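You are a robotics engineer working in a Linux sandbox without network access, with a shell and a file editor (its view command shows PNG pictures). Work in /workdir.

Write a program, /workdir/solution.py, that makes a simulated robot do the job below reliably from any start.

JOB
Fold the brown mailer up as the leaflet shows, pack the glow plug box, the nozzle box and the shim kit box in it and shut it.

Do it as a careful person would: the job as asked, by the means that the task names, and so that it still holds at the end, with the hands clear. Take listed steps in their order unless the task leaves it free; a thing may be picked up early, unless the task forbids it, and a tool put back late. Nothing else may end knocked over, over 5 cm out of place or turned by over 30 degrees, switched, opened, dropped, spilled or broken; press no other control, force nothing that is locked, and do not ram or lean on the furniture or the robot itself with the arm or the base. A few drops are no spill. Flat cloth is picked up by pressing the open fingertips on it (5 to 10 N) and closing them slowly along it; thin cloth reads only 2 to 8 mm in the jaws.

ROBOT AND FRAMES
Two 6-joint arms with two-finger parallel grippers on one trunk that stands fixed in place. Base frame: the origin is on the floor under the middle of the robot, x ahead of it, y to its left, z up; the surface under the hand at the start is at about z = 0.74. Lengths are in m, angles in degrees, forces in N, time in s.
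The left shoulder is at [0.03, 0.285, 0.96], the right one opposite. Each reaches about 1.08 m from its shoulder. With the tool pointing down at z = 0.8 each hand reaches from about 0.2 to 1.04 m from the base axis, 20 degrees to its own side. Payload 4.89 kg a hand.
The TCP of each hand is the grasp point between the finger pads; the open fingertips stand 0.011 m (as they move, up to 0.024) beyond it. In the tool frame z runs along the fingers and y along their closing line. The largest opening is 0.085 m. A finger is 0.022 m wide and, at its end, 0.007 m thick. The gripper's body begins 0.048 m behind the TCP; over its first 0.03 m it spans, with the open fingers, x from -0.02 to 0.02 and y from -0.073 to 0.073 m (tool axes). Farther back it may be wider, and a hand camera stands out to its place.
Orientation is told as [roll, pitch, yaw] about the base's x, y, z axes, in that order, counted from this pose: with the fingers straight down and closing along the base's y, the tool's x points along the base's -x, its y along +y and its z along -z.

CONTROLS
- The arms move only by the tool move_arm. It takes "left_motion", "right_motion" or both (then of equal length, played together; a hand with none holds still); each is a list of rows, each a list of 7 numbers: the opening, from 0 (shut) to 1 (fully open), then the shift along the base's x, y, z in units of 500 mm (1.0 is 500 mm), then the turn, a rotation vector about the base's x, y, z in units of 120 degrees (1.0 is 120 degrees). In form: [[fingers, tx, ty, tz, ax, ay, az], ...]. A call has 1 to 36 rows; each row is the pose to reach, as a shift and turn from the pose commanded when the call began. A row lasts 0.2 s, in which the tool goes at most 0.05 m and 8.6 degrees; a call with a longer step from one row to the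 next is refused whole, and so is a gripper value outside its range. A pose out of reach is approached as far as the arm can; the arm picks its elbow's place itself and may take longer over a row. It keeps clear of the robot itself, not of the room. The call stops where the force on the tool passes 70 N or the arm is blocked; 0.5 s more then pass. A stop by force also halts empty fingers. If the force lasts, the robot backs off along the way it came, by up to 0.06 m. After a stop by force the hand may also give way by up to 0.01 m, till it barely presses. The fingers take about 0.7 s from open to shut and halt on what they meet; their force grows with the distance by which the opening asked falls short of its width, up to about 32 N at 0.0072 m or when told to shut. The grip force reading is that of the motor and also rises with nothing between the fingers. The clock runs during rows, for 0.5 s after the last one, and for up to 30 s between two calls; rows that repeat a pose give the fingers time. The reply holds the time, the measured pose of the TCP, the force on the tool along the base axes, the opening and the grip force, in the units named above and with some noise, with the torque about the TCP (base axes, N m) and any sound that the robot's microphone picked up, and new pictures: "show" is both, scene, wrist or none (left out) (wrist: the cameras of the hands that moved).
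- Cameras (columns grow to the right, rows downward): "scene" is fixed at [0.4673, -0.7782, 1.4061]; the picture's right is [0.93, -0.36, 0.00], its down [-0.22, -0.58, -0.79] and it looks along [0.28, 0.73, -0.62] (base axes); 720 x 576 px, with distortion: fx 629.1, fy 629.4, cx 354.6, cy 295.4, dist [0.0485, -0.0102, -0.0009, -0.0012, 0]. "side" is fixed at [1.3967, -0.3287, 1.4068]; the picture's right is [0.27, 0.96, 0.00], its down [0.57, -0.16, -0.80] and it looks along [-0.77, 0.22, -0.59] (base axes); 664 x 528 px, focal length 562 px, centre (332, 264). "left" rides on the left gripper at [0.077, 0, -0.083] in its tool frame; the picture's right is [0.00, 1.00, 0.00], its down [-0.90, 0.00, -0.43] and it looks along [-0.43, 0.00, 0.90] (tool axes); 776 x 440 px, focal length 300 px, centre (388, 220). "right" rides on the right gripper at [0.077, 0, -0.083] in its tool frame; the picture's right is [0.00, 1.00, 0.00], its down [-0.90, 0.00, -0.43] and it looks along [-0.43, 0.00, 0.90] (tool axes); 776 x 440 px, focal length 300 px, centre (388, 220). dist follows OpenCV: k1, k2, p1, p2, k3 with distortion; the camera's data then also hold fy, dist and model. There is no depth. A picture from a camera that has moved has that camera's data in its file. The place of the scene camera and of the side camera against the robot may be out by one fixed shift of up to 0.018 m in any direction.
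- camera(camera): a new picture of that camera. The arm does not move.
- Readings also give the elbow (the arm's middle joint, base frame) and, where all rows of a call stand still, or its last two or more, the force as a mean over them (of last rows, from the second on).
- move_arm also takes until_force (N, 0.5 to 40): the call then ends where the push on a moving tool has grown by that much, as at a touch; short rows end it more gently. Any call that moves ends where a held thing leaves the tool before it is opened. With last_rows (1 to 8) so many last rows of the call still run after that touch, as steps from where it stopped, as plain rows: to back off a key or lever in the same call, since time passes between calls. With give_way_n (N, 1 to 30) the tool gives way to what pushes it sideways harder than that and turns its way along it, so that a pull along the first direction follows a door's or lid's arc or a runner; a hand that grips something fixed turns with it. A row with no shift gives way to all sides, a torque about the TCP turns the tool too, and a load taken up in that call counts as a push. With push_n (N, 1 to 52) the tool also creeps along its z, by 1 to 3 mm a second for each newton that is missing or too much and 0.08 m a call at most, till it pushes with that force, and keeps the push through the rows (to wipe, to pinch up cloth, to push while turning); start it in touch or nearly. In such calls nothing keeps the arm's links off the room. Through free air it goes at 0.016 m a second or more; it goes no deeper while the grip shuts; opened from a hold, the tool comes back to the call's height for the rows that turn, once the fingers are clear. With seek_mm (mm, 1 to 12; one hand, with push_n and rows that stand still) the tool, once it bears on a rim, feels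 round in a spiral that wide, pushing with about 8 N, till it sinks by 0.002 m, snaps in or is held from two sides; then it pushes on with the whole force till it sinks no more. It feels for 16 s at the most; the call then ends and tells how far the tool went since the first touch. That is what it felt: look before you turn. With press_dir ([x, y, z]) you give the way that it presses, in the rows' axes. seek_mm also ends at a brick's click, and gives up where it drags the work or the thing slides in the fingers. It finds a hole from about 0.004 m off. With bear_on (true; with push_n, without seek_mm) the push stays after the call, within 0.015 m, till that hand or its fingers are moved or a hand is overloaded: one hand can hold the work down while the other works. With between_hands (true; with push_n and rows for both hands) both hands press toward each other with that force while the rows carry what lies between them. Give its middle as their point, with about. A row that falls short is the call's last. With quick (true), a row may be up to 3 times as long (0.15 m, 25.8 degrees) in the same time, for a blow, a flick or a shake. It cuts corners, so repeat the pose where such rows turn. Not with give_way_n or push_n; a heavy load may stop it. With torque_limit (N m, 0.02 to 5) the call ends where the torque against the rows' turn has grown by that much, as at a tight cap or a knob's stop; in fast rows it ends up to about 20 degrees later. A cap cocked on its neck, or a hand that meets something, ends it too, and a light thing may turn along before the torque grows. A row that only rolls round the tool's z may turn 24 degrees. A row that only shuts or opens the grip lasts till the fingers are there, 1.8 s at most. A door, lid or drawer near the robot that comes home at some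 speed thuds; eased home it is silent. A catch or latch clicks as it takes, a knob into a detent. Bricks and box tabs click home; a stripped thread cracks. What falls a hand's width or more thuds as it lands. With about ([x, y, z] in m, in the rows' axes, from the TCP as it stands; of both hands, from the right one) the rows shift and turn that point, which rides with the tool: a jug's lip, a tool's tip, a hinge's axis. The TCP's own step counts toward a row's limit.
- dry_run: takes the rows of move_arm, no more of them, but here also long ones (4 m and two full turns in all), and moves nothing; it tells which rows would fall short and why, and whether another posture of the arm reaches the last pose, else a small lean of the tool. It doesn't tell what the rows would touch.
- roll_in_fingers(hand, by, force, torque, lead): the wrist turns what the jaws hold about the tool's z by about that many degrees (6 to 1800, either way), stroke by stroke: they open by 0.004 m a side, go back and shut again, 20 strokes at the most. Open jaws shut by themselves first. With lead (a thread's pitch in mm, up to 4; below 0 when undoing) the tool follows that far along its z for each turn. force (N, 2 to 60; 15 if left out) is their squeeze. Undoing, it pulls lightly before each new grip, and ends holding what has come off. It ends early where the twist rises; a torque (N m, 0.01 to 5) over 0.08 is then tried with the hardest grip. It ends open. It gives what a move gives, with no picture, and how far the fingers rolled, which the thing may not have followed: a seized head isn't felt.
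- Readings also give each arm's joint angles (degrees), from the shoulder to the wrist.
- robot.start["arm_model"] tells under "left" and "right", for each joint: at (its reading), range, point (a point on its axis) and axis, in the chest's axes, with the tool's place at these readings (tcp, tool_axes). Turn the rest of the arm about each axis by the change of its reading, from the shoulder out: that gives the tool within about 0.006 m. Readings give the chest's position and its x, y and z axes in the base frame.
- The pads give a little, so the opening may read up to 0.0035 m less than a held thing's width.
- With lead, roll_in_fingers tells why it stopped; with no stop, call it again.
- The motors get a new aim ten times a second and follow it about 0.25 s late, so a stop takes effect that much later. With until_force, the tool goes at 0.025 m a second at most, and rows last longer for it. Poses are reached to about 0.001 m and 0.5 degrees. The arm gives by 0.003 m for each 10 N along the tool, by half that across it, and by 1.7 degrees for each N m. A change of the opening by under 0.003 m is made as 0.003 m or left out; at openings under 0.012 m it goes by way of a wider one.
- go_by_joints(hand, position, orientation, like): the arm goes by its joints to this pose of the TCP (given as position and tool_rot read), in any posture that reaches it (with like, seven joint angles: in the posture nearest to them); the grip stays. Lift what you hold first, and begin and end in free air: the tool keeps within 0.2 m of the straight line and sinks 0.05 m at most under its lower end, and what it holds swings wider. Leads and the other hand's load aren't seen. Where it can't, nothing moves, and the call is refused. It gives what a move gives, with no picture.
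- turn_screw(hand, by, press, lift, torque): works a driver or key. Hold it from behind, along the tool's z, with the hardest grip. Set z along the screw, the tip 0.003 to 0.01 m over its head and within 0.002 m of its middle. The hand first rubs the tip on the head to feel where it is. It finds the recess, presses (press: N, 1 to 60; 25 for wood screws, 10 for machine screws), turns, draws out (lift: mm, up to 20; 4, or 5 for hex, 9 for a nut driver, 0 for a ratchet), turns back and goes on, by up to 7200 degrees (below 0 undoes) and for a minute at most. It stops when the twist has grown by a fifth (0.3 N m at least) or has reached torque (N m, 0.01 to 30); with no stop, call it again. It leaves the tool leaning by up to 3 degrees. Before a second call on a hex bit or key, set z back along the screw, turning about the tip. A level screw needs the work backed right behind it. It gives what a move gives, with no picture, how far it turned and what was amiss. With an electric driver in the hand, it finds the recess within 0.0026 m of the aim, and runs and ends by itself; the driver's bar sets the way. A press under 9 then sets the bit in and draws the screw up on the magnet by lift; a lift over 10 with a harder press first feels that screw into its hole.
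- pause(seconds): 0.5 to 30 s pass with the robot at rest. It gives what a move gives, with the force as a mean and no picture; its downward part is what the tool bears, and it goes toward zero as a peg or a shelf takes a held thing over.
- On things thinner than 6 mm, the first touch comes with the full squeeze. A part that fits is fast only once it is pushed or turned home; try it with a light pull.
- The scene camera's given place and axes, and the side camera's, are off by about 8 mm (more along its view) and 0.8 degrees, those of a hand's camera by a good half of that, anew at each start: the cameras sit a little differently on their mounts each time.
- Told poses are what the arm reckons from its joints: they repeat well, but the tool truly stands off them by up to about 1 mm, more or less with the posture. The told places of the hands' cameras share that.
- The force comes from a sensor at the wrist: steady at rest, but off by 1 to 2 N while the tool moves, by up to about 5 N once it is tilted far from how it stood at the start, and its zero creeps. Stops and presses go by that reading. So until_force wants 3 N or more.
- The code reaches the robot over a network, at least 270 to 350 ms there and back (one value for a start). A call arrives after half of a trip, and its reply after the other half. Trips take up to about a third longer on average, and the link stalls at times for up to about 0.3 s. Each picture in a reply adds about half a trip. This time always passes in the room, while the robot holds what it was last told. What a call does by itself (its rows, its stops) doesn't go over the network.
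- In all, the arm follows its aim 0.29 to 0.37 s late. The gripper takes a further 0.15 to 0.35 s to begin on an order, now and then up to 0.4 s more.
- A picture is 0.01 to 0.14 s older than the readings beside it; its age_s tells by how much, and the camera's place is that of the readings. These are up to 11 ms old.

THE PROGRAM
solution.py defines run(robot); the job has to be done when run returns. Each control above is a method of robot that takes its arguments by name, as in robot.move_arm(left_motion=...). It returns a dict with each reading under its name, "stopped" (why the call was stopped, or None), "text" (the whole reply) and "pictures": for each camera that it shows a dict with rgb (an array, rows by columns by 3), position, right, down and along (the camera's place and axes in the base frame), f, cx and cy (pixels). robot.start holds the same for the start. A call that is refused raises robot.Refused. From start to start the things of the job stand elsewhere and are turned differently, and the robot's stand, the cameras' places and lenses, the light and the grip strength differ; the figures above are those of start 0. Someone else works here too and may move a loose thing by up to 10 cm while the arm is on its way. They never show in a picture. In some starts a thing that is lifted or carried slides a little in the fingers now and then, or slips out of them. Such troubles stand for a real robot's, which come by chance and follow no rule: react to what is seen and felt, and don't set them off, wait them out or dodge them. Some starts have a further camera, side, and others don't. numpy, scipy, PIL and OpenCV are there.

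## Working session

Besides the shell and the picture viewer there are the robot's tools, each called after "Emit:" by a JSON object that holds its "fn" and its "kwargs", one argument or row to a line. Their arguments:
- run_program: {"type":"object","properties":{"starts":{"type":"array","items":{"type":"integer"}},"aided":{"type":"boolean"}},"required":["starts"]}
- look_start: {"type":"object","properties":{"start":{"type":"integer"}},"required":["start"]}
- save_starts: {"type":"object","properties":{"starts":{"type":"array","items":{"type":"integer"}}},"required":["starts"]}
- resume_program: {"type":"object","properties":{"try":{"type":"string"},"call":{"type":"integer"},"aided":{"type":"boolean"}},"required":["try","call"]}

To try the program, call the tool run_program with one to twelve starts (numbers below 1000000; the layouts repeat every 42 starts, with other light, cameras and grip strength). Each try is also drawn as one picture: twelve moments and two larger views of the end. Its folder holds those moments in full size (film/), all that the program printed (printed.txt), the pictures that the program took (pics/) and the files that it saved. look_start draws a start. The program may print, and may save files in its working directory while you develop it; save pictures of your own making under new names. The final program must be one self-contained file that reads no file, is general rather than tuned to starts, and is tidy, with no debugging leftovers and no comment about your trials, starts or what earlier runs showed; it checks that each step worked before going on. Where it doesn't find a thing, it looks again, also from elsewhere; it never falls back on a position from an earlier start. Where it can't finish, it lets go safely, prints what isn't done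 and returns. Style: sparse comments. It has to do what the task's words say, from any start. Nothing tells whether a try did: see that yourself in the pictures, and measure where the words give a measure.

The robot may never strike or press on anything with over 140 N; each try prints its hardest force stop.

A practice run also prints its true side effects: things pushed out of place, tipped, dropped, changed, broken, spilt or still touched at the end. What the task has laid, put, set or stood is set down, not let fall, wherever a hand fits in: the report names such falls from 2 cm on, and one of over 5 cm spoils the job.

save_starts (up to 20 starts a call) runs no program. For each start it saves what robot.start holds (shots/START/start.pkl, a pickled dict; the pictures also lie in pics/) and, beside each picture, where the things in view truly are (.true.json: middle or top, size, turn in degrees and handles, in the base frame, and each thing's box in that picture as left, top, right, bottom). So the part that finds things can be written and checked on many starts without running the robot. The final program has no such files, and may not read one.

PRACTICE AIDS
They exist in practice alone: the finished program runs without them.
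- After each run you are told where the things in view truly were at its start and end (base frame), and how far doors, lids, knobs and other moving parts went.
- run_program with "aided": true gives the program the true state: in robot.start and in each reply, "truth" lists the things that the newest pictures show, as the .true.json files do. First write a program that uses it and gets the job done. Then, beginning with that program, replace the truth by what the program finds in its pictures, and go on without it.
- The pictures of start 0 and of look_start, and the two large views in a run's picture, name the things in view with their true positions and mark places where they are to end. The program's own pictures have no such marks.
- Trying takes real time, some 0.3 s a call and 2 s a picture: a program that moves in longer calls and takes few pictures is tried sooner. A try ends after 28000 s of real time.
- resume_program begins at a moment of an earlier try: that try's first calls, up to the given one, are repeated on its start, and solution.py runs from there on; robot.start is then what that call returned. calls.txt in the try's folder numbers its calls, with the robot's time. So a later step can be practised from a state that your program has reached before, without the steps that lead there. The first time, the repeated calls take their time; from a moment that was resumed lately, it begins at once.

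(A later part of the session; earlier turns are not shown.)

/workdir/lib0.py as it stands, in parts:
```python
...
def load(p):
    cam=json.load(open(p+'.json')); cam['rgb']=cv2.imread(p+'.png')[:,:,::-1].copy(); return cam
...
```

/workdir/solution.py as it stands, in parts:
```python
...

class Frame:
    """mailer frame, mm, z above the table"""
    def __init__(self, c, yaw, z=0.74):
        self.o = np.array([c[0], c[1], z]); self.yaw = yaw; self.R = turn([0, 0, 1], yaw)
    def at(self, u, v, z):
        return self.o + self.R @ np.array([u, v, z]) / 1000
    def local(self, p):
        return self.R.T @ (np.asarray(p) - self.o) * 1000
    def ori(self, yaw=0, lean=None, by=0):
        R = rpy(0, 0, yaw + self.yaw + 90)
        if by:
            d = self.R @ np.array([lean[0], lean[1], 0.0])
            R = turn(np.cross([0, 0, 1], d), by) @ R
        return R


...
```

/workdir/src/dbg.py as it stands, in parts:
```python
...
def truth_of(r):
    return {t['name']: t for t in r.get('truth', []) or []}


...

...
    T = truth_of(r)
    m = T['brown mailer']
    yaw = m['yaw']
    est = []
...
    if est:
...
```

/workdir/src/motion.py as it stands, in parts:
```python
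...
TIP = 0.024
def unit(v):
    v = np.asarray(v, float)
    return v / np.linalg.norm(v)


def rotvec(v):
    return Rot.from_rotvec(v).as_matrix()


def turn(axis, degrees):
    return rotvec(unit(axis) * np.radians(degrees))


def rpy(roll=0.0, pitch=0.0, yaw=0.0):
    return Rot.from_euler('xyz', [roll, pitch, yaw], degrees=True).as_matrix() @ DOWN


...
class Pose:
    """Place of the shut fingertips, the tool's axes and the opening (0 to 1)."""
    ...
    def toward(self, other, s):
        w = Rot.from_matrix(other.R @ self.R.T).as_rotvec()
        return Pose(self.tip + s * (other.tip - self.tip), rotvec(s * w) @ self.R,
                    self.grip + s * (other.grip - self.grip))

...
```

```bash
cd /workdir
cat > src/model.py <<'EOF'


# The mailer's own frame, in mm: u to the right, v from the front wall to the lid, z up from the table.
CARD = 2.8
SIDES = {'left': -1, 'right': 1}


def mirrored(half):
    return half + [(-u, v) for u, v in half[::-1]]


def make_panels():
    """name: (parent, a point on the crease, the way from the crease to the free edge, outline when flat)"""
    panels = {
        'floor': (None, (0, 0), (1, 0), mirrored([(98.3, -56.5), (98.3, 56.5)])),
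        'front': ('floor', (0, -56.5), (0, -1), mirrored([(4, -119.5), (9, -123), (11, -129.5), (95, -129.5), (95, -56.5)])),
        'back': ('floor', (0, 56.5), (0, 1), mirrored([(95, 56.5), (95, 129.6)])),
        'lid': ('back', (0, 129.6), (0, 1), mirrored([(87.6, 129.6), (87.6, 239.2)])),
        'flap': ('lid', (0, 239.2), (0, 1), mirrored([(83, 239.2), (83, 286), (81, 294), (77, 300), (71, 304), (63, 305.5)])),
    }
    ear = [(95, 59.5), (145, 59.5), (148, 62.5), (148, 111.5), (124, 124.5), (95, 127.3)]
    wing = [(87.6, 131.5), (100, 134), (115, 141), (130, 153), (142, 167), (151, 179), (151, 210), (87.6, 232)]
    for side, s in SIDES.items():
        for name, parent, crease, outline in (
                ('front ear', 'front', 95, [(u, -v) for u, v in ear]),
                ('back ear', 'back', 95, ear),
                ('wing', 'lid', 87.4, wing),
                ('outer', 'floor', 98.3, [(98.3, -56.5), (110, -57.8), (171.3, -57.8), (171.3, 57.8), (110, 57.8), (98.3, 56.5)]),
                ('top', side + ' outer', 171.3, [(171.3, -54), (178.1, -54), (178.1, 54), (171.3, 54)]),
                ('inner', side + ' top', 178.1, [(178.1, -54), (250, -51), (250, 51), (178.1, 54)])):
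            panels[side + ' ' + name] = (parent, (s * crease, 0), (s, 0), [(s * u, v) for u, v in outline])
    return panels


PANELS = make_panels()
UP = np.array([0.0, 0.0, 1.0])


def panel_frame(name, angles):
    """Turn Q and shift t that take a point of the flat panel to its folded place."""
    parent, crease, way, _ = PANELS[name]
    if parent is None:
        return np.eye(3), np.zeros(3)
    Qp, tp = panel_frame(parent, angles)
    Q = turn(np.cross([*way, 0], UP), angles.get(name, 0.0))
    c = np.array([*crease, CARD / 2])
    return Qp @ Q, Qp @ (c - Q @ c) + tp


def on_panel(name, angles, u, v, z=CARD / 2):
    Q, t = panel_frame(name, angles)
    return Q @ [u, v, z] + t


def tool(spin=0.0, lean=(0.0, 0.0)):
    """Tool axes in the mailer's frame: spun about the vertical, then its top leant toward (u, v) by so many degrees."""
    R = rpy(0, 0, 90 + spin)
    return rotvec(np.radians(np.cross(UP, [*lean, 0]))) @ R


def behind(name, angles, u, v, R, gap=0.0):
    """Place of the shut fingertips when they touch the panel's outside at (u, v)."""
    Q, t = panel_frame(name, angles)
    out = -Q[:, 2]
    corner = 11 * abs(out @ R[:, 0]) + 6 * abs(out @ R[:, 1])
    return Q @ [u, v, 0] + t + (corner + gap) * out


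class Place:
    def __init__(self, x, y, yaw, z=0.74):
        self.o, self.yaw, self.R = np.array([x, y, z], float), float(yaw), turn(UP, yaw)

    def at(self, p):
        return self.o + np.asarray(p, float) @ self.R.T / 1000

    def local(self, p):
        return (np.asarray(p) - self.o) @ self.R * 1000

    def pose(self, p, R, grip=0.0):
        return Pose(self.at(p), self.R @ R, grip)
EOF
python3 - <<'EOF'
s=open('/workdir/src/dbg.py').read()
s=s[:s.index('class Frame:')]+'''def true_frame(r, z=0.74):
    T = truth_of(r)
    m = T['brown mailer']
    yaw = m['yaw']
    est = []
    for a, b in (('left inner wall', 'right inner wall'), ('left outer wall', 'right outer wall'), ('left front ear', 'right front ear'), ('left back ear', 'right back ear')):
        if 'brown mailer ' + a in T and 'brown mailer ' + b in T and 'inner' not in a:
            d = np.array(T['brown mailer ' + b]['pivot']) - T['brown mailer ' + a]['pivot']
            est.append(np.degrees(np.arctan2(d[1], d[0])))
    if est:
        yaw += np.clip(np.mean([(e - yaw + 180) % 360 - 180 for e in est]), -0.5, 0.5)
    return Place(m['centre'][0], m['centre'][1], yaw, z)
'''
open('/workdir/src/dbg.py','w').write(s)
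EOF
cat > chk.py <<'EOF'
"""offline clearance / IK check"""
import pickle, numpy as np
exec(open('/workdir/src/motion.py').read()); exec(open('/workdir/src/model.py').read())
from scipy.spatial import cKDTree
from matplotlib.path import Path as _P
EOF
python3 -c "import matplotlib" 2>&1 | tail -1
cat > chk.py <<'EOF'
"""offline clearance / IK check"""
import pickle, numpy as np
exec(open('/workdir/src/motion.py').read()); exec(open('/workdir/src/model.py').read())
from scipy.spatial import cKDTree
np.set_printoptions(precision=1, suppress=True, linewidth=200)
AM = pickle.load(open('/workdir/shots/0/start.pkl','rb'))['arm_model']
J=[0,1,3,4,5,6]
def fk(h,q):
    m=AM[h]; Q=np.eye(3); t=np.zeros(3); pts=[];ax=[]
    for j,a in zip(J,q):
        p=np.array(m['point'][j]);x=np.array(m['axis'][j])
        pts.append(Q@p+t+[0,0,.96]);ax.append(Q@x)
        r=turn(x,a-m['at'][j]); t=Q@(p-r@p)+t; Q=Q@r
    R=Q@np.array(m['tool_axes']).T
    return Q@np.array(m['tcp'])+t+[0,0,.96],R,np.array(pts),np.array(ax)
def ik(h,P):
    m=AM[h]; q=np.array([m['at'][j] for j in J]); p,R,_,_=fk(h,q); P0=Pose(p+TIP*R[:,2],R)
    for s in list(np.linspace(0,1,15)[1:])+[1]*12:
        T=P0.toward(P,s)
        for _ in range(2):
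            p,R,pts,ax=fk(h,q)
            e=np.r_[T.tcp-p,Rot.from_matrix(T.R@R.T).as_rotvec()*0.3]
            Jm=np.vstack([np.cross(ax,p-pts).T,ax.T*0.3])
            q=q+np.degrees(np.linalg.solve(Jm.T@Jm+1e-4*np.eye(6),Jm.T@e))
    return q,np.linalg.norm(e)*1000
def box(x,y,h,st=4):
    g=[np.linspace(a,b,max(2,int(abs(b-a)/st)+1)) for a,b in (x,y,h)]
    return np.stack(np.meshgrid(*g),-1).reshape(-1,3)
def seg(a,b,r,xw):
    o=[]
    for s in np.linspace(0,1,14):
        c=np.array(a)+s*(np.array(b)-a)
        for t in np.arange(0,360,45): 
            for x in (-xw,0,xw): o.append([x,c[0]+r*np.cos(np.radians(t)),c[1]+r*np.sin(np.radians(t))])
    return np.array(o)
def gripper(g):
    w=85*g; s=np.interp(w,[26,51,68,85],[0,3.2,6.3,11.5]); k=w/2
    F={'pad':box((-11,11),(k,k+6),(s,s+38),3),'backing':box((-7.5,7.5),(k+7,k+13),(s+7,s+42),3),
       'link':np.vstack([seg((k+8,s+45),(k+24,s+52),6.5,14),seg((k+24,s+52),(56+.13*w,90+.3*w),6.5,14),seg((k+8,s+45),(13,105),6,19),seg((56+.13*w,90+.3*w),(32,110),6,8)])}
    F={n:np.vstack([p,p*[1,-1,1]]) for n,p in F.items()}
    F['base']=np.vstack([box((-14,14),(-25,25),(75,100)),box((-14,14),(-43,43),(100,130))])
    F['cyl']=np.array([[39*np.cos(t),39*np.sin(t),h] for t in np.radians(np.arange(0,360,12)) for h in np.arange(128,312,6)])
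    F['conn']=box((-58,-32),(-20,20),(112,152)); F['cam']=np.vstack([box((65,103),(-16,16),(112,146)),box((38,70),(-6,6),(135,155))])
    return {n:p*[1,1,-1] for n,p in F.items()}
def caps(a,b,r):
    n=int(np.linalg.norm(b-a)/0.012)+2; d=np.random.RandomState(0).randn(60,3); d/=np.linalg.norm(d,axis=1)[:,None]
    return (np.linspace(a,b,n)[:,None]+r*d).reshape(-1,3)
def body(h,P,M):
    q,e=ik(h,P); _,_,pts,ax=fk(h,q)
    B={n:M.local(P.tip+p@P.R.T/1000) for n,p in gripper(P.grip).items()}
    w3=P.tip-0.266*P.R[:,2]
    B['w2']=M.local(caps(w3,pts[4]+unit(pts[4]-w3)*0.015,0.042)); B['w1']=M.local(caps(pts[4],pts[3],0.042)); B['fore']=M.local(caps(pts[3],pts[2],0.045))
    return B,q,e
def pdist(name,ang,X):
    Q,t=panel_frame(name,ang); L=(X-t)@Q; poly=np.array(PANELS[name][3],float); a=poly; b=np.roll(poly,-1,0); d=b-a
    r=L[:,None,:2]-a; s=np.clip((r*d).sum(-1)/(d*d).sum(-1),0,1); D=np.linalg.norm(r-s[...,None]*d,axis=-1).min(1)
    y=L[:,1:2]; c=((a[:,1]>y)!=(b[:,1]>y))&(L[:,0:1]<d[:,0]*(y-a[:,1])/(d[:,1]+1e-12)+a[:,0]); D[c.sum(1)%2==1]=0
    return (np.hypot(D,np.abs(L[:,2]-CARD/2))-CARD/2).min()
M0=Place(0.62,0.08,-90)
def check(tag,ang,left=None,right=None,lim=9,M=None):
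    M=M or M0; Bs={}; s=tag
    for h,P in (('left',left),('right',right)):
        if P is None: continue
        B,q,e=body(h,P,M); Bs[h]=B
        bad=[f'j{j}' for j,a in zip(J,q) if not AM[h]['range'][j][0]+6<a<AM[h]['range'][j][1]-6]
        s+=f' |{h[0].upper()} el{q[2]:.0f} w{q[4]:.0f} r{q[5]:.0f}'+(f' IKERR{e:.0f}' if e>1 else '')+''.join(' LIM'+b for b in bad)
        for n,X in B.items():
            if X[:,2].min()<lim and n not in('pad','backing'): s+=f' {n}/table:{X[:,2].min():.0f}'
            for p in PANELS:
                d=pdist(p,ang,X)
                if d<lim and not(n=='backing' and d>2): s+=f' {n}/{p}:{d:.0f}'
    if len(Bs)==2:
        d,a,b=min((cKDTree(X).query(Y)[0].min(),n,m) for n,X in Bs['left'].items() for m,Y in Bs['right'].items())
        s+=f' |arms {a}/{b}:{d:.0f}'
    print(s)
EOF
cat > t1.py <<'EOF'
from chk import *
M=M0
H=M.pose((-20,8,1),tool(0,(-8,25)),0.8)
for a in (0,45):
    check('lift%d'%a,{'front':a},H,M.pose(on_panel('front',{'front':a},40,-129.5,0)+[0,-11,0],tool()))
for a in (20,45,90,120,135):
    R=tool(0,(0,-np.interp(a,[20,90,135],[45,20,20])))
    check('push%d'%a,{'front':a},H,M.pose(behind('front',{'front':a},45,-56.5-np.interp(a,[20,60,135],[66,58,55]),R),R))
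print('back')
H=M.pose((20,25,1),tool(0,(12,-12)),0.8)
for a in (0,25,50):
    ang={'front':88,'back':a}
    check('lift%d'%a,ang,M.pose(on_panel('flap',ang,-83,268,0)+[-11,0,0],tool(-90)),H)
H=M.pose((165,0,1),tool(90,(20,0)),0.9)
for a in (22,45,70,90,110,135):
    ang={'front':88,'back':a,'lid':5}
    R=tool(0,(-55,np.interp(a,[22,90],[0,10])))
    check('push%d'%a,ang,M.pose(behind('flap',ang,-68,256,R),R),H)
print('ears')
for sp in (0,):
  H=M.pose((-30,-8,1),tool(0,(0,-10)),0.7)
  for e,k in (('front',-1),('back',1)):
    for a in (0,30,60,90,120,140):
        ang={'front':88,'back':88,'right %s ear'%e:a}
        if e=='back': ang['right front ear']=95
        R=tool(sp,(45,k*np.interp(a,[0,60,140],[15,5,-10])))
        check(e+' ear%d'%a,ang,H,M.pose(behind('right %s ear'%e,ang,135,k*(56.5+16),R),R))
EOF
python3 t1.py
```

```text
ModuleNotFoundError: No module named 'matplotlib'
lift0 |L el78 w77 r10 pad/floor:-1 backing/floor:1 |R el103 w90 r35 pad/front:0 |arms cam/conn:62
lift45 |L el78 w77 r10 pad/floor:-1 backing/floor:1 |R el99 w90 r34 pad/front:-0 |arms cam/conn:52
push20 |L el78 w77 r10 pad/floor:-1 backing/floor:1 |R el117 w121 r36 pad/front:-1 backing/front:-1 |arms pad/pad:118
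push45 |L el78 w77 r10 pad/floor:-1 backing/floor:1 |R el115 w114 r37 pad/front:-1 backing/front:1 |arms cam/conn:102
push90 |L el78 w77 r10 pad/floor:-1 backing/floor:1 |R el105 w102 r34 pad/front:-0 |arms cam/link:47
push120 |L el78 w77 r10 pad/floor:-1 backing/floor:1 |R el101 w101 r32 pad/front:-0 |arms cam/link:17
push135 |L el78 w77 r10 pad/floor:-1 backing/floor:1 |R el99 w101 r32 pad/front:-0 |arms cam/link:12
back
lift0 |L el45 w90 r-82 pad/flap:0 |R el92 w85 r28 pad/floor:-1 backing/floor:-0 |arms w2/conn:163
lift25 |L el48 w90 r-82 pad/flap:-1 |R el92 w85 r28 pad/floor:-1 backing/floor:-0 |arms link/conn:174
lift50 |L el59 w90 r-82 pad/flap:-1 |R el92 w85 r28 pad/floor:-1 backing/floor:-0 |arms link/conn:164
push22 |L el64 w35 r-10 pad/lid:7 pad/flap:-1 backing/flap:-1 |R el105 w70 r-78 pad/right outer:5 pad/right top:3 pad/right inner:3 |arms pad/link:288
push45 |L el69 w36 r-13 pad/lid:8 pad/flap:-1 backing/flap:-1 |R el105 w70 r-78 pad/right outer:5 pad/right top:3 pad/right inner:3 |arms pad/conn:273
push70 |L el80 w37 r-16 pad/flap:-1 backing/flap:1 |R el105 w70 r-78 pad/right outer:5 pad/right top:3 pad/right inner:3 |arms pad/conn:245
push90 |L el90 w38 r-19 pad/flap:0 |R el105 w70 r-78 pad/right outer:5 pad/right top:3 pad/right inner:3 |arms pad/conn:231
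push110 |L el103 w38 r-20 pad/flap:-0 |R el105 w70 r-78 pad/right outer:5 pad/right top:3 pad/right inner:3 conn/right wing:-1 |arms pad/conn:223
push135 |L el117 w39 r-22 pad/flap:0 backing/flap:1 |R el105 w70 r-78 pad/right back ear:8 pad/right outer:5 pad/right top:3 pad/right inner:3 |arms pad/conn:220
ears
front ear0 |L el108 w93 r18 pad/floor:1 |R el128 w48 r15 pad/right front ear:-0 link/right front ear:8 |arms link/backing:109
front ear30 |L el108 w93 r18 pad/floor:1 |R el123 w47 r12 pad/right front ear:-0 pad/right outer:9 |arms link/backing:105
front ear60 |L el108 w93 r18 pad/floor:1 |R el116 w46 r11 pad/right front ear:-0 backing/right front ear:2 |arms link/backing:92
front ear90 |L el108 w93 r18 pad/floor:1 |R el110 w45 r11 pad/right front ear:-0 backing/right front ear:0 |arms link/backing:70
front ear120 |L el108 w93 r18 pad/floor:1 |R el105 w45 r10 pad/right front ear:-0 |arms link/backing:54
front ear140 |L el108 w93 r18 pad/floor:1 |R el102 w44 r9 pad/right front ear:-0 conn/right wing:3 |arms link/backing:43
back ear0 |L el108 w93 r18 pad/floor:1 |R el84 w45 r-3 pad/right back ear:0 link/right back ear:8 |arms link/pad:125
back ear30 |L el108 w93 r18 pad/floor:1 |R el93 w45 r-0 pad/right back ear:-0 pad/right outer:9 link/right wing:4 |arms link/backing:115
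back ear60 |L el108 w93 r18 pad/floor:1 |R el101 w45 r4 pad/right back ear:0 backing/right back ear:2 link/right wing:9 |arms link/backing:97
back ear90 |L el108 w93 r18 pad/floor:1 |R el105 w46 r11 pad/right back ear:0 backing/right back ear:0 |arms link/backing:73
back ear120 |L el108 w93 r18 pad/floor:1 |R el107 w47 r16 pad/right front ear:8 pad/right back ear:-0 conn/right wing:3 |arms link/backing:57
back ear140 |L el108 w93 r18 pad/floor:1 |R el107 w49 r20 pad/right back ear:-0 link/right front ear:1 conn/right wing:-1 |arms link/link:47
```

```bash
cd /workdir; ls; cat b.sh l.sh; wc -l src/*
```

```text
__pycache__
b.sh
chk.py
l.sh
lib0.py
pics
runs
shots
solution.py
src
start0
t1.py
#!/bin/bash
cd /workdir; files=""; for f in "$@"; do files="$files src/$f.py"; done; cat $files > solution.py; python3 -m py_compile solution.py; date
#!/bin/bash
cd /workdir; d=$(ls -d runs/* | tail -${1:-1} | head -1); date; echo $d; cat $d/log.txt | cut -c1-${2:-260}
   60 src/dbg.py
   51 src/e1.py
   37 src/e2.py
   34 src/e3.py
   51 src/e4.py
   37 src/e5.py
   80 src/model.py
  115 src/motion.py
  465 total
```

```bash
cd /workdir; cat src/motion.py src/model.py src/dbg.py src/e4.py; cat chk.py t1.py
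```

```text
import numpy as np
import cv2
from scipy.spatial.transform import Rotation as Rot

DOWN = np.diag([-1.0, 1.0, -1.0])
HANDS = ('left', 'right')
TIP = 0.024


def unit(v):
    v = np.asarray(v, float)
    return v / np.linalg.norm(v)


def rotvec(v):
    return Rot.from_rotvec(v).as_matrix()


def turn(axis, degrees):
    return rotvec(unit(axis) * np.radians(degrees))


def rpy(roll=0.0, pitch=0.0, yaw=0.0):
    return Rot.from_euler('xyz', [roll, pitch, yaw], degrees=True).as_matrix() @ DOWN


def angles_of(R):
    return Rot.from_matrix(R @ DOWN).as_euler('xyz', degrees=True)


class Pose:
    """Place of the shut fingertips, the tool's axes and the opening (0 to 1)."""

    def __init__(self, tip, R, grip=0.0):
        self.tip, self.R, self.grip = np.array(tip, float), np.array(R, float), float(grip)

    @property
    def tcp(self):
        return self.tip - TIP * self.R[:, 2]

    def but(self, tip=None, R=None, grip=None, shift=(0, 0, 0), z=None):
        p = (self.tip if tip is None else np.array(tip, float)) + shift
        if z is not None:
            p[2] = z
        return Pose(p, self.R if R is None else R, self.grip if grip is None else grip)

    def toward(self, other, s):
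        w = Rot.from_matrix(other.R @ self.R.T).as_rotvec()
        return Pose(self.tip + s * (other.tip - self.tip), rotvec(s * w) @ self.R,
                    self.grip + s * (other.grip - self.grip))

    def rows_to(self, other, step, spin):
        d = max(np.linalg.norm(other.tcp - self.tcp), np.linalg.norm(other.tip - self.tip))
        a = np.degrees(Rot.from_matrix(other.R @ self.R.T).magnitude())
        return max(1, int(np.ceil(max(d / step, a / spin) - 1e-6)))


class Arms:
    def __init__(self, robot):
        self.robot = robot
        self.last = robot.start
        self.aim = {}
        for h in HANDS:
            self.aim[h] = self.measured(h)
            if self.aim[h].grip < 0.03:
                self.aim[h].grip = 0.0

    def measured(self, hand):
        R = rpy(*self.last[hand + '_tool_rot'])
        grip = np.clip(self.last[hand + '_width'] / 0.085, 0, 1)
        return Pose(np.array(self.last[hand + '_position']) + TIP * R[:, 2], R, grip)

    def force(self, hand):
        return np.array(self.last[hand + '_contact_force'], float)

    def resync(self, hand):
        """After a stop the aim is where the tool stands plus what the arm gives under its load."""
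        m, f = self.measured(hand), self.force(hand)
        z = m.R[:, 2]
        give = 0.00015 * (f + (f @ z) * z)
        self.aim[hand] = m.but(shift=-give, grip=self.aim[hand].grip)

    def move(self, left=None, right=None, step=0.04, spin=8.0, hold=0, **options):
        """Each hand gets a pose or a list of them; the two lists are played in step."""
        ways = {h: (w if isinstance(w, list) else [w]) for h, w in zip(HANDS, (left, right)) if w is not None}
        count = max(len(w) for w in ways.values())
        rows = {h: [] for h in ways}
        at = {h: self.aim[h] for h in ways}
        for i in range(count):
            to = {h: w[min(i, len(w) - 1)] for h, w in ways.items()}
            n = max(at[h].rows_to(to[h], step, spin) for h in ways)
            for h in ways:
                rows[h] += [at[h].toward(to[h], (k + 1) / n) for k in range(n)]
            at = to
        for h in ways:
            rows[h] += [at[h]] * hold
        total = len(next(iter(rows.values())))
        for first in range(0, total, 36):
            motion = {}
            for h in ways:
                a = self.aim[h]
                motion[h + '_motion'] = [
                    [float(np.clip(p.grip, 0, 1)), *((p.tcp - a.tcp) / 0.5).tolist(),
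                     *(Rot.from_matrix(p.R @ a.R.T).as_rotvec(degrees=True) / 120).tolist()]
                    for p in rows[h][first:first + 36]]
            self.last = self.robot.move_arm(**motion, **options)
            for h in ways:
                self.aim[h] = rows[h][min(first + 36, total) - 1]
                if self.last['stopped'] or 'push_n' in options:
                    self.resync(h)
                elif np.linalg.norm(self.force(h)) < 1.5 and np.linalg.norm(self.measured(h).tip - self.aim[h].tip) > 0.0013:
                    self.aim[h] = self.measured(h).but(grip=self.aim[h].grip)
            if self.last['stopped']:
                break
        return self.last['stopped']


# The mailer's own frame, in mm: u to the right, v from the front wall to the lid, z up from the table.
CARD = 2.8
SIDES = {'left': -1, 'right': 1}


def mirrored(half):
    return half + [(-u, v) for u, v in half[::-1]]


def make_panels():
    """name: (parent, a point on the crease, the way from the crease to the free edge, outline when flat)"""
    panels = {
        'floor': (None, (0, 0), (1, 0), mirrored([(98.3, -56.5), (98.3, 56.5)])),
        'front': ('floor', (0, -56.5), (0, -1), mirrored([(4, -119.5), (9, -123), (11, -129.5), (95, -129.5), (95, -56.5)])),
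        'back': ('floor', (0, 56.5), (0, 1), mirrored([(95, 56.5), (95, 129.6)])),
        'lid': ('back', (0, 129.6), (0, 1), mirrored([(87.6, 129.6), (87.6, 239.2)])),
        'flap': ('lid', (0, 239.2), (0, 1), mirrored([(83, 239.2), (83, 286), (81, 294), (77, 300), (71, 304), (63, 305.5)])),
    }
    ear = [(95, 59.5), (145, 59.5), (148, 62.5), (148, 111.5), (124, 124.5), (95, 127.3)]
    wing = [(87.6, 131.5), (100, 134), (115, 141), (130, 153), (142, 167), (151, 179), (151, 210), (87.6, 232)]
    for side, s in SIDES.items():
        for name, parent, crease, outline in (
                ('front ear', 'front', 95, [(u, -v) for u, v in ear]),
                ('back ear', 'back', 95, ear),
                ('wing', 'lid', 87.4, wing),
                ('outer', 'floor', 98.3, [(98.3, -56.5), (110, -57.8), (171.3, -57.8), (171.3, 57.8), (110, 57.8), (98.3, 56.5)]),
                ('top', side + ' outer', 171.3, [(171.3, -54), (178.1, -54), (178.1, 54), (171.3, 54)]),
                ('inner', side + ' top', 178.1, [(178.1, -54), (250, -51), (250, 51), (178.1, 54)])):
            panels[side + ' ' + name] = (parent, (s * crease, 0), (s, 0), [(s * u, v) for u, v in outline])
    return panels


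PANELS = make_panels()
UP = np.array([0.0, 0.0, 1.0])


def panel_frame(name, angles):
    """Turn Q and shift t that take a point of the flat panel to its folded place."""
    parent, crease, way, _ = PANELS[name]
    if parent is None:
        return np.eye(3), np.zeros(3)
    Qp, tp = panel_frame(parent, angles)
    Q = turn(np.cross([*way, 0], UP), angles.get(name, 0.0))
    c = np.array([*crease, CARD / 2])
    return Qp @ Q, Qp @ (c - Q @ c) + tp


def on_panel(name, angles, u, v, z=CARD / 2):
    Q, t = panel_frame(name, angles)
    return Q @ [u, v, z] + t


def tool(spin=0.0, lean=(0.0, 0.0)):
    """Tool axes in the mailer's frame: spun about the vertical, then its top leant toward (u, v) by so many degrees."""
    R = rpy(0, 0, 90 + spin)
    return rotvec(np.radians(np.cross(UP, [*lean, 0]))) @ R


def behind(name, angles, u, v, R, gap=0.0):
    """Place of the shut fingertips when they touch the panel's outside at (u, v)."""
    Q, t = panel_frame(name, angles)
    out = -Q[:, 2]
    corner = 11 * abs(out @ R[:, 0]) + 6 * abs(out @ R[:, 1])
    return Q @ [u, v, 0] + t + (corner + gap) * out


class Place:
    def __init__(self, x, y, yaw, z=0.74):
        self.o, self.yaw, self.R = np.array([x, y, z], float), float(yaw), turn(UP, yaw)

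    def at(self, p):
        return self.o + np.asarray(p, float) @ self.R.T / 1000

    def local(self, p):
        return (np.asarray(p) - self.o) @ self.R * 1000

    def pose(self, p, R, grip=0.0):
        return Pose(self.at(p), self.R @ R, grip)


np.set_printoptions(precision=1, suppress=True, linewidth=200)
SHORT = {'front wall': 'F', 'back wall': 'B', 'lid': 'lid', 'tuck flap': 'flap'}
for _s in ('left', 'right'):
    for _k, _v in {'front ear': 'fe', 'back ear': 'be', 'outer wall': 'out', 'wall top': 'top', 'inner wall': 'in', 'lid wing': 'wing'}.items():
        SHORT[_s + ' ' + _k] = _s[0].upper() + _v


def log(*a):
    with open('log.txt', 'a') as f:
        print(*a, file=f)


def truth_of(r):
    return {t['name']: t for t in r.get('truth', []) or []}


def tr(r):
    T = truth_of(r)
    s = ' '.join('%s=%.0f' % (v, T['brown mailer ' + k]['now']) for k, v in SHORT.items() if 'brown mailer ' + k in T and abs(T['brown mailer ' + k]['now']) > 0.5)
    if 'brown mailer' in T:
        m = T['brown mailer']
        s += ' | M %s %.0f t%s' % (m['centre'], m['yaw'], m['tilt'])
    return s


def rep(A, tag, hands=HANDS, frame=None):
    r = A.last
    s = '%s t=%.0f' % (tag, r['t'])
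    for h in hands:
        p = A.measured(h).tip
        f = A.force(h)
        if frame is not None:
            p = frame.local(p); f = frame.R.T @ f
        else:
            p = p * 1000
        s += ' %s%s F%s w%.1f' % (h[0].upper(), p, f, r[h + '_width'] * 1000)
    if r['stopped']:
        s += ' STOP:' + str(r['stopped'])[11:70]
    extra = [l for l in r['text'].split('\n') if not l.startswith(('t:', 'left_', 'right_', 'chest', 'stopped', 'left joints', 'right joints')) and l.strip()]
    if extra:
        s += ' ' + ' / '.join(extra)[:200]
    if r.get('pictures'):
        s += ' || ' + tr(r)
    log(s)


def true_frame(r, z=0.74):
    T = truth_of(r)
    m = T['brown mailer']
    yaw = m['yaw']
    est = []
    for a, b in (('left inner wall', 'right inner wall'), ('left outer wall', 'right outer wall'), ('left front ear', 'right front ear'), ('left back ear', 'right back ear')):
        if 'brown mailer ' + a in T and 'brown mailer ' + b in T and 'inner' not in a:
            d = np.array(T['brown mailer ' + b]['pivot']) - T['brown mailer ' + a]['pivot']
            est.append(np.degrees(np.arctan2(d[1], d[0])))
    if est:
        yaw += np.clip(np.mean([(e - yaw + 180) % 360 - 180 for e in est]), -0.5, 0.5)
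    return Place(m['centre'][0], m['centre'][1], yaw, z)


def run(robot):
    A = Arms(robot)
    M = true_frame(robot.start)
    H = Pose(M.at(-35, -38, 6), M.ori(0, (0, 1), 25), 0.8)
    L = Pose(M.at(50, -144, 6), M.ori(0), 0)
    A.move(left=H.but(z=0.85), right=L.but(z=0.85))
    A.move(left=H.but(z=0.76), right=L.but(z=0.76))
    A.move(left=H.but(z=0.742), right=L.but(z=0.7415), step=0.007)
    A.move(left=[A.aim['left']] * 8, push_n=35, bear_on=True, press_dir=[-0.45, 0, -1])
    rep(A, 'bear', frame=M)
    A.move(right=[A.aim['right']] * 8, push_n=12, press_dir=(M.R @ [0, 1, -0.25]).tolist())
    rep(A, 'push', frame=M)
    def arc(P, a0, a1):
        e = lambda t: M.R @ np.array([0, -0.069 * np.cos(np.radians(t)), 0.069 * np.sin(np.radians(t))])
        return [P.but(shift=e(t) - e(a0)) for t in np.linspace(a0, a1, 4)[1:]]
    a0 = 0
    for a1 in (3, 6, 10, 15, 20, 25, 30, 35, 40, 45):
        A.move(right=arc(A.aim['right'], a0, a1), hold=2)
        rep(A, 'up%d' % a1, frame=M)
        a0 = a1
        if np.linalg.norm(A.force('right')) < 1.2:
            break
    A.last = robot.camera(camera='scene'); log(tr(A.last))
    A.move(right=A.aim['right'].but(shift=M.R @ [0, -0.04, 0.005]), show='scene')
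    rep(A, 'rel', frame=M)
    if truth_of(A.last)['brown mailer front wall']['now'] < 7:
        return
    R = M.ori(0, (0, -1), 40)
    P = Pose(M.at(60, -160, 9), R)
    A.move(right=P.but(z=0.77)); A.move(right=P, step=0.01)
    A.move(right=P.but(tip=M.at(60, -120, 9)), step=0.006, hold=3, show='scene')
    rep(A, 'under', ['right'], frame=M)
    def push(deg, r=55):
        t = np.radians(deg)
        lean = np.interp(deg, [20, 90, 150], [40, 10, 10])
        R = M.ori(0, (0, -1), lean)
        c = M.at(60, -56.5 - r * np.cos(t) - 1.5 * np.sin(t), 1.5 + r * np.sin(t) - 1.5 * np.cos(t))
        return Pose(c + 0.011 * R[:, 0], R)
    last = 25
    for deg in (60, 90, 105, 120):
        A.move(right=[push(x) for x in np.arange(last, deg + 0.1, 5)], step=0.01, hold=4, show='scene')
        rep(A, 'push%d' % deg, ['right'], frame=M)
        last = max(deg - 50, 20)
        A.move(right=[push(x) for x in np.arange(deg, last - 0.1, -10)], step=0.02, hold=3, show='scene')
        rep(A, 'rel', ['right'], frame=M)
    for k in range(2):
        A.last = robot.pause(seconds=10)
        A.last = robot.camera(camera='scene')
        log(tr(A.last))
"""offline clearance / IK check"""
import pickle, numpy as np
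exec(open('/workdir/src/motion.py').read()); exec(open('/workdir/src/model.py').read())
from scipy.spatial import cKDTree
np.set_printoptions(precision=1, suppress=True, linewidth=200)
AM = pickle.load(open('/workdir/shots/0/start.pkl','rb'))['arm_model']
J=[0,1,3,4,5,6]
def fk(h,q):
    m=AM[h]; Q=np.eye(3); t=np.zeros(3); pts=[];ax=[]
    for j,a in zip(J,q):
        p=np.array(m['point'][j]);x=np.array(m['axis'][j])
        pts.append(Q@p+t+[0,0,.96]);ax.append(Q@x)
        r=turn(x,a-m['at'][j]); t=Q@(p-r@p)+t; Q=Q@r
    R=Q@np.array(m['tool_axes']).T
    return Q@np.array(m['tcp'])+t+[0,0,.96],R,np.array(pts),np.array(ax)
def ik(h,P):
    m=AM[h]; q=np.array([m['at'][j] for j in J]); p,R,_,_=fk(h,q); P0=Pose(p+TIP*R[:,2],R)
    for s in list(np.linspace(0,1,15)[1:])+[1]*12:
        T=P0.toward(P,s)
        for _ in range(2):
            p,R,pts,ax=fk(h,q)
            e=np.r_[T.tcp-p,Rot.from_matrix(T.R@R.T).as_rotvec()*0.3]
            Jm=np.vstack([np.cross(ax,p-pts).T,ax.T*0.3])
            q=q+np.degrees(np.linalg.solve(Jm.T@Jm+1e-4*np.eye(6),Jm.T@e))
    return q,np.linalg.norm(e)*1000
def box(x,y,h,st=4):
    g=[np.linspace(a,b,max(2,int(abs(b-a)/st)+1)) for a,b in (x,y,h)]
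    return np.stack(np.meshgrid(*g),-1).reshape(-1,3)
def seg(a,b,r,xw):
    o=[]
    for s in np.linspace(0,1,14):
        c=np.array(a)+s*(np.array(b)-a)
        for t in np.arange(0,360,45): 
            for x in (-xw,0,xw): o.append([x,c[0]+r*np.cos(np.radians(t)),c[1]+r*np.sin(np.radians(t))])
    return np.array(o)
def gripper(g):
    w=85*g; s=np.interp(w,[26,51,68,85],[0,3.2,6.3,11.5]); k=w/2
    F={'pad':box((-11,11),(k,k+6),(s,s+38),3),'backing':box((-7.5,7.5),(k+7,k+13),(s+7,s+42),3),
       'link':np.vstack([seg((k+8,s+45),(k+24,s+52),6.5,14),seg((k+24,s+52),(56+.13*w,90+.3*w),6.5,14),seg((k+8,s+45),(13,105),6,19),seg((56+.13*w,90+.3*w),(32,110),6,8)])}
    F={n:np.vstack([p,p*[1,-1,1]]) for n,p in F.items()}
    F['base']=np.vstack([box((-14,14),(-25,25),(75,100)),box((-14,14),(-43,43),(100,130))])
    F['cyl']=np.array([[39*np.cos(t),39*np.sin(t),h] for t in np.radians(np.arange(0,360,12)) for h in np.arange(128,312,6)])
    F['conn']=box((-58,-32),(-20,20),(112,152)); F['cam']=np.vstack([box((65,103),(-16,16),(112,146)),box((38,70),(-6,6),(135,155))])
    return {n:p*[1,1,-1] for n,p in F.items()}
def caps(a,b,r):
    n=int(np.linalg.norm(b-a)/0.012)+2; d=np.random.RandomState(0).randn(60,3); d/=np.linalg.norm(d,axis=1)[:,None]
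    return (np.linspace(a,b,n)[:,None]+r*d).reshape(-1,3)
def body(h,P,M):
    q,e=ik(h,P); _,_,pts,ax=fk(h,q)
    B={n:M.local(P.tip+p@P.R.T/1000) for n,p in gripper(P.grip).items()}
    w3=P.tip-0.266*P.R[:,2]
    B['w2']=M.local(caps(w3,pts[4]+unit(pts[4]-w3)*0.015,0.042)); B['w1']=M.local(caps(pts[4],pts[3],0.042)); B['fore']=M.local(caps(pts[3],pts[2],0.045))
    return B,q,e
def pdist(name,ang,X):
    Q,t=panel_frame(name,ang); L=(X-t)@Q; poly=np.array(PANELS[name][3],float); a=poly; b=np.roll(poly,-1,0); d=b-a
    r=L[:,None,:2]-a; s=np.clip((r*d).sum(-1)/(d*d).sum(-1),0,1); D=np.linalg.norm(r-s[...,None]*d,axis=-1).min(1)
    y=L[:,1:2]; c=((a[:,1]>y)!=(b[:,1]>y))&(L[:,0:1]<d[:,0]*(y-a[:,1])/(d[:,1]+1e-12)+a[:,0]); D[c.sum(1)%2==1]=0
    return (np.hypot(D,np.abs(L[:,2]-CARD/2))-CARD/2).min()
M0=Place(0.62,0.08,-90)
def check(tag,ang,left=None,right=None,lim=9,M=None):
    M=M or M0; Bs={}; s=tag
    for h,P in (('left',left),('right',right)):
        if P is None: continue
        B,q,e=body(h,P,M); Bs[h]=B
        bad=[f'j{j}' for j,a in zip(J,q) if not AM[h]['range'][j][0]+6<a<AM[h]['range'][j][1]-6]
        s+=f' |{h[0].upper()} el{q[2]:.0f} w{q[4]:.0f} r{q[5]:.0f}'+(f' IKERR{e:.0f}' if e>1 else '')+''.join(' LIM'+b for b in bad)
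        for n,X in B.items():
            if X[:,2].min()<lim and n not in('pad','backing'): s+=f' {n}/table:{X[:,2].min():.0f}'
            for p in PANELS:
                d=pdist(p,ang,X)
                if d<lim and not(n=='backing' and d>2): s+=f' {n}/{p}:{d:.0f}'
    if len(Bs)==2:
        d,a,b=min((cKDTree(X).query(Y)[0].min(),n,m) for n,X in Bs['left'].items() for m,Y in Bs['right'].items())
        s+=f' |arms {a}/{b}:{d:.0f}'
    print(s)
from chk import *
M=M0
H=M.pose((-20,8,1),tool(0,(-8,25)),0.8)
for a in (0,45):
    check('lift%d'%a,{'front':a},H,M.pose(on_panel('front',{'front':a},40,-129.5,0)+[0,-11,0],tool()))
for a in (20,45,90,120,135):
    R=tool(0,(0,-np.interp(a,[20,90,135],[45,20,20])))
    check('push%d'%a,{'front':a},H,M.pose(behind('front',{'front':a},45,-56.5-np.interp(a,[20,60,135],[66,58,55]),R),R))
print('back')
H=M.pose((20,25,1),tool(0,(12,-12)),0.8)
for a in (0,25,50):
    ang={'front':88,'back':a}
    check('lift%d'%a,ang,M.pose(on_panel('flap',ang,-83,268,0)+[-11,0,0],tool(-90)),H)
H=M.pose((165,0,1),tool(90,(20,0)),0.9)
for a in (22,45,70,90,110,135):
    ang={'front':88,'back':a,'lid':5}
    R=tool(0,(-55,np.interp(a,[22,90],[0,10])))
    check('push%d'%a,ang,M.pose(behind('flap',ang,-68,256,R),R),H)
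print('ears')
for sp in (0,):
  H=M.pose((-30,-8,1),tool(0,(0,-10)),0.7)
  for e,k in (('front',-1),('back',1)):
    for a in (0,30,60,90,120,140):
        ang={'front':88,'back':88,'right %s ear'%e:a}
        if e=='back': ang['right front ear']=95
        R=tool(sp,(45,k*np.interp(a,[0,60,140],[15,5,-10])))
        check(e+' ear%d'%a,ang,H,M.pose(behind('right %s ear'%e,ang,135,k*(56.5+16),R),R))
```

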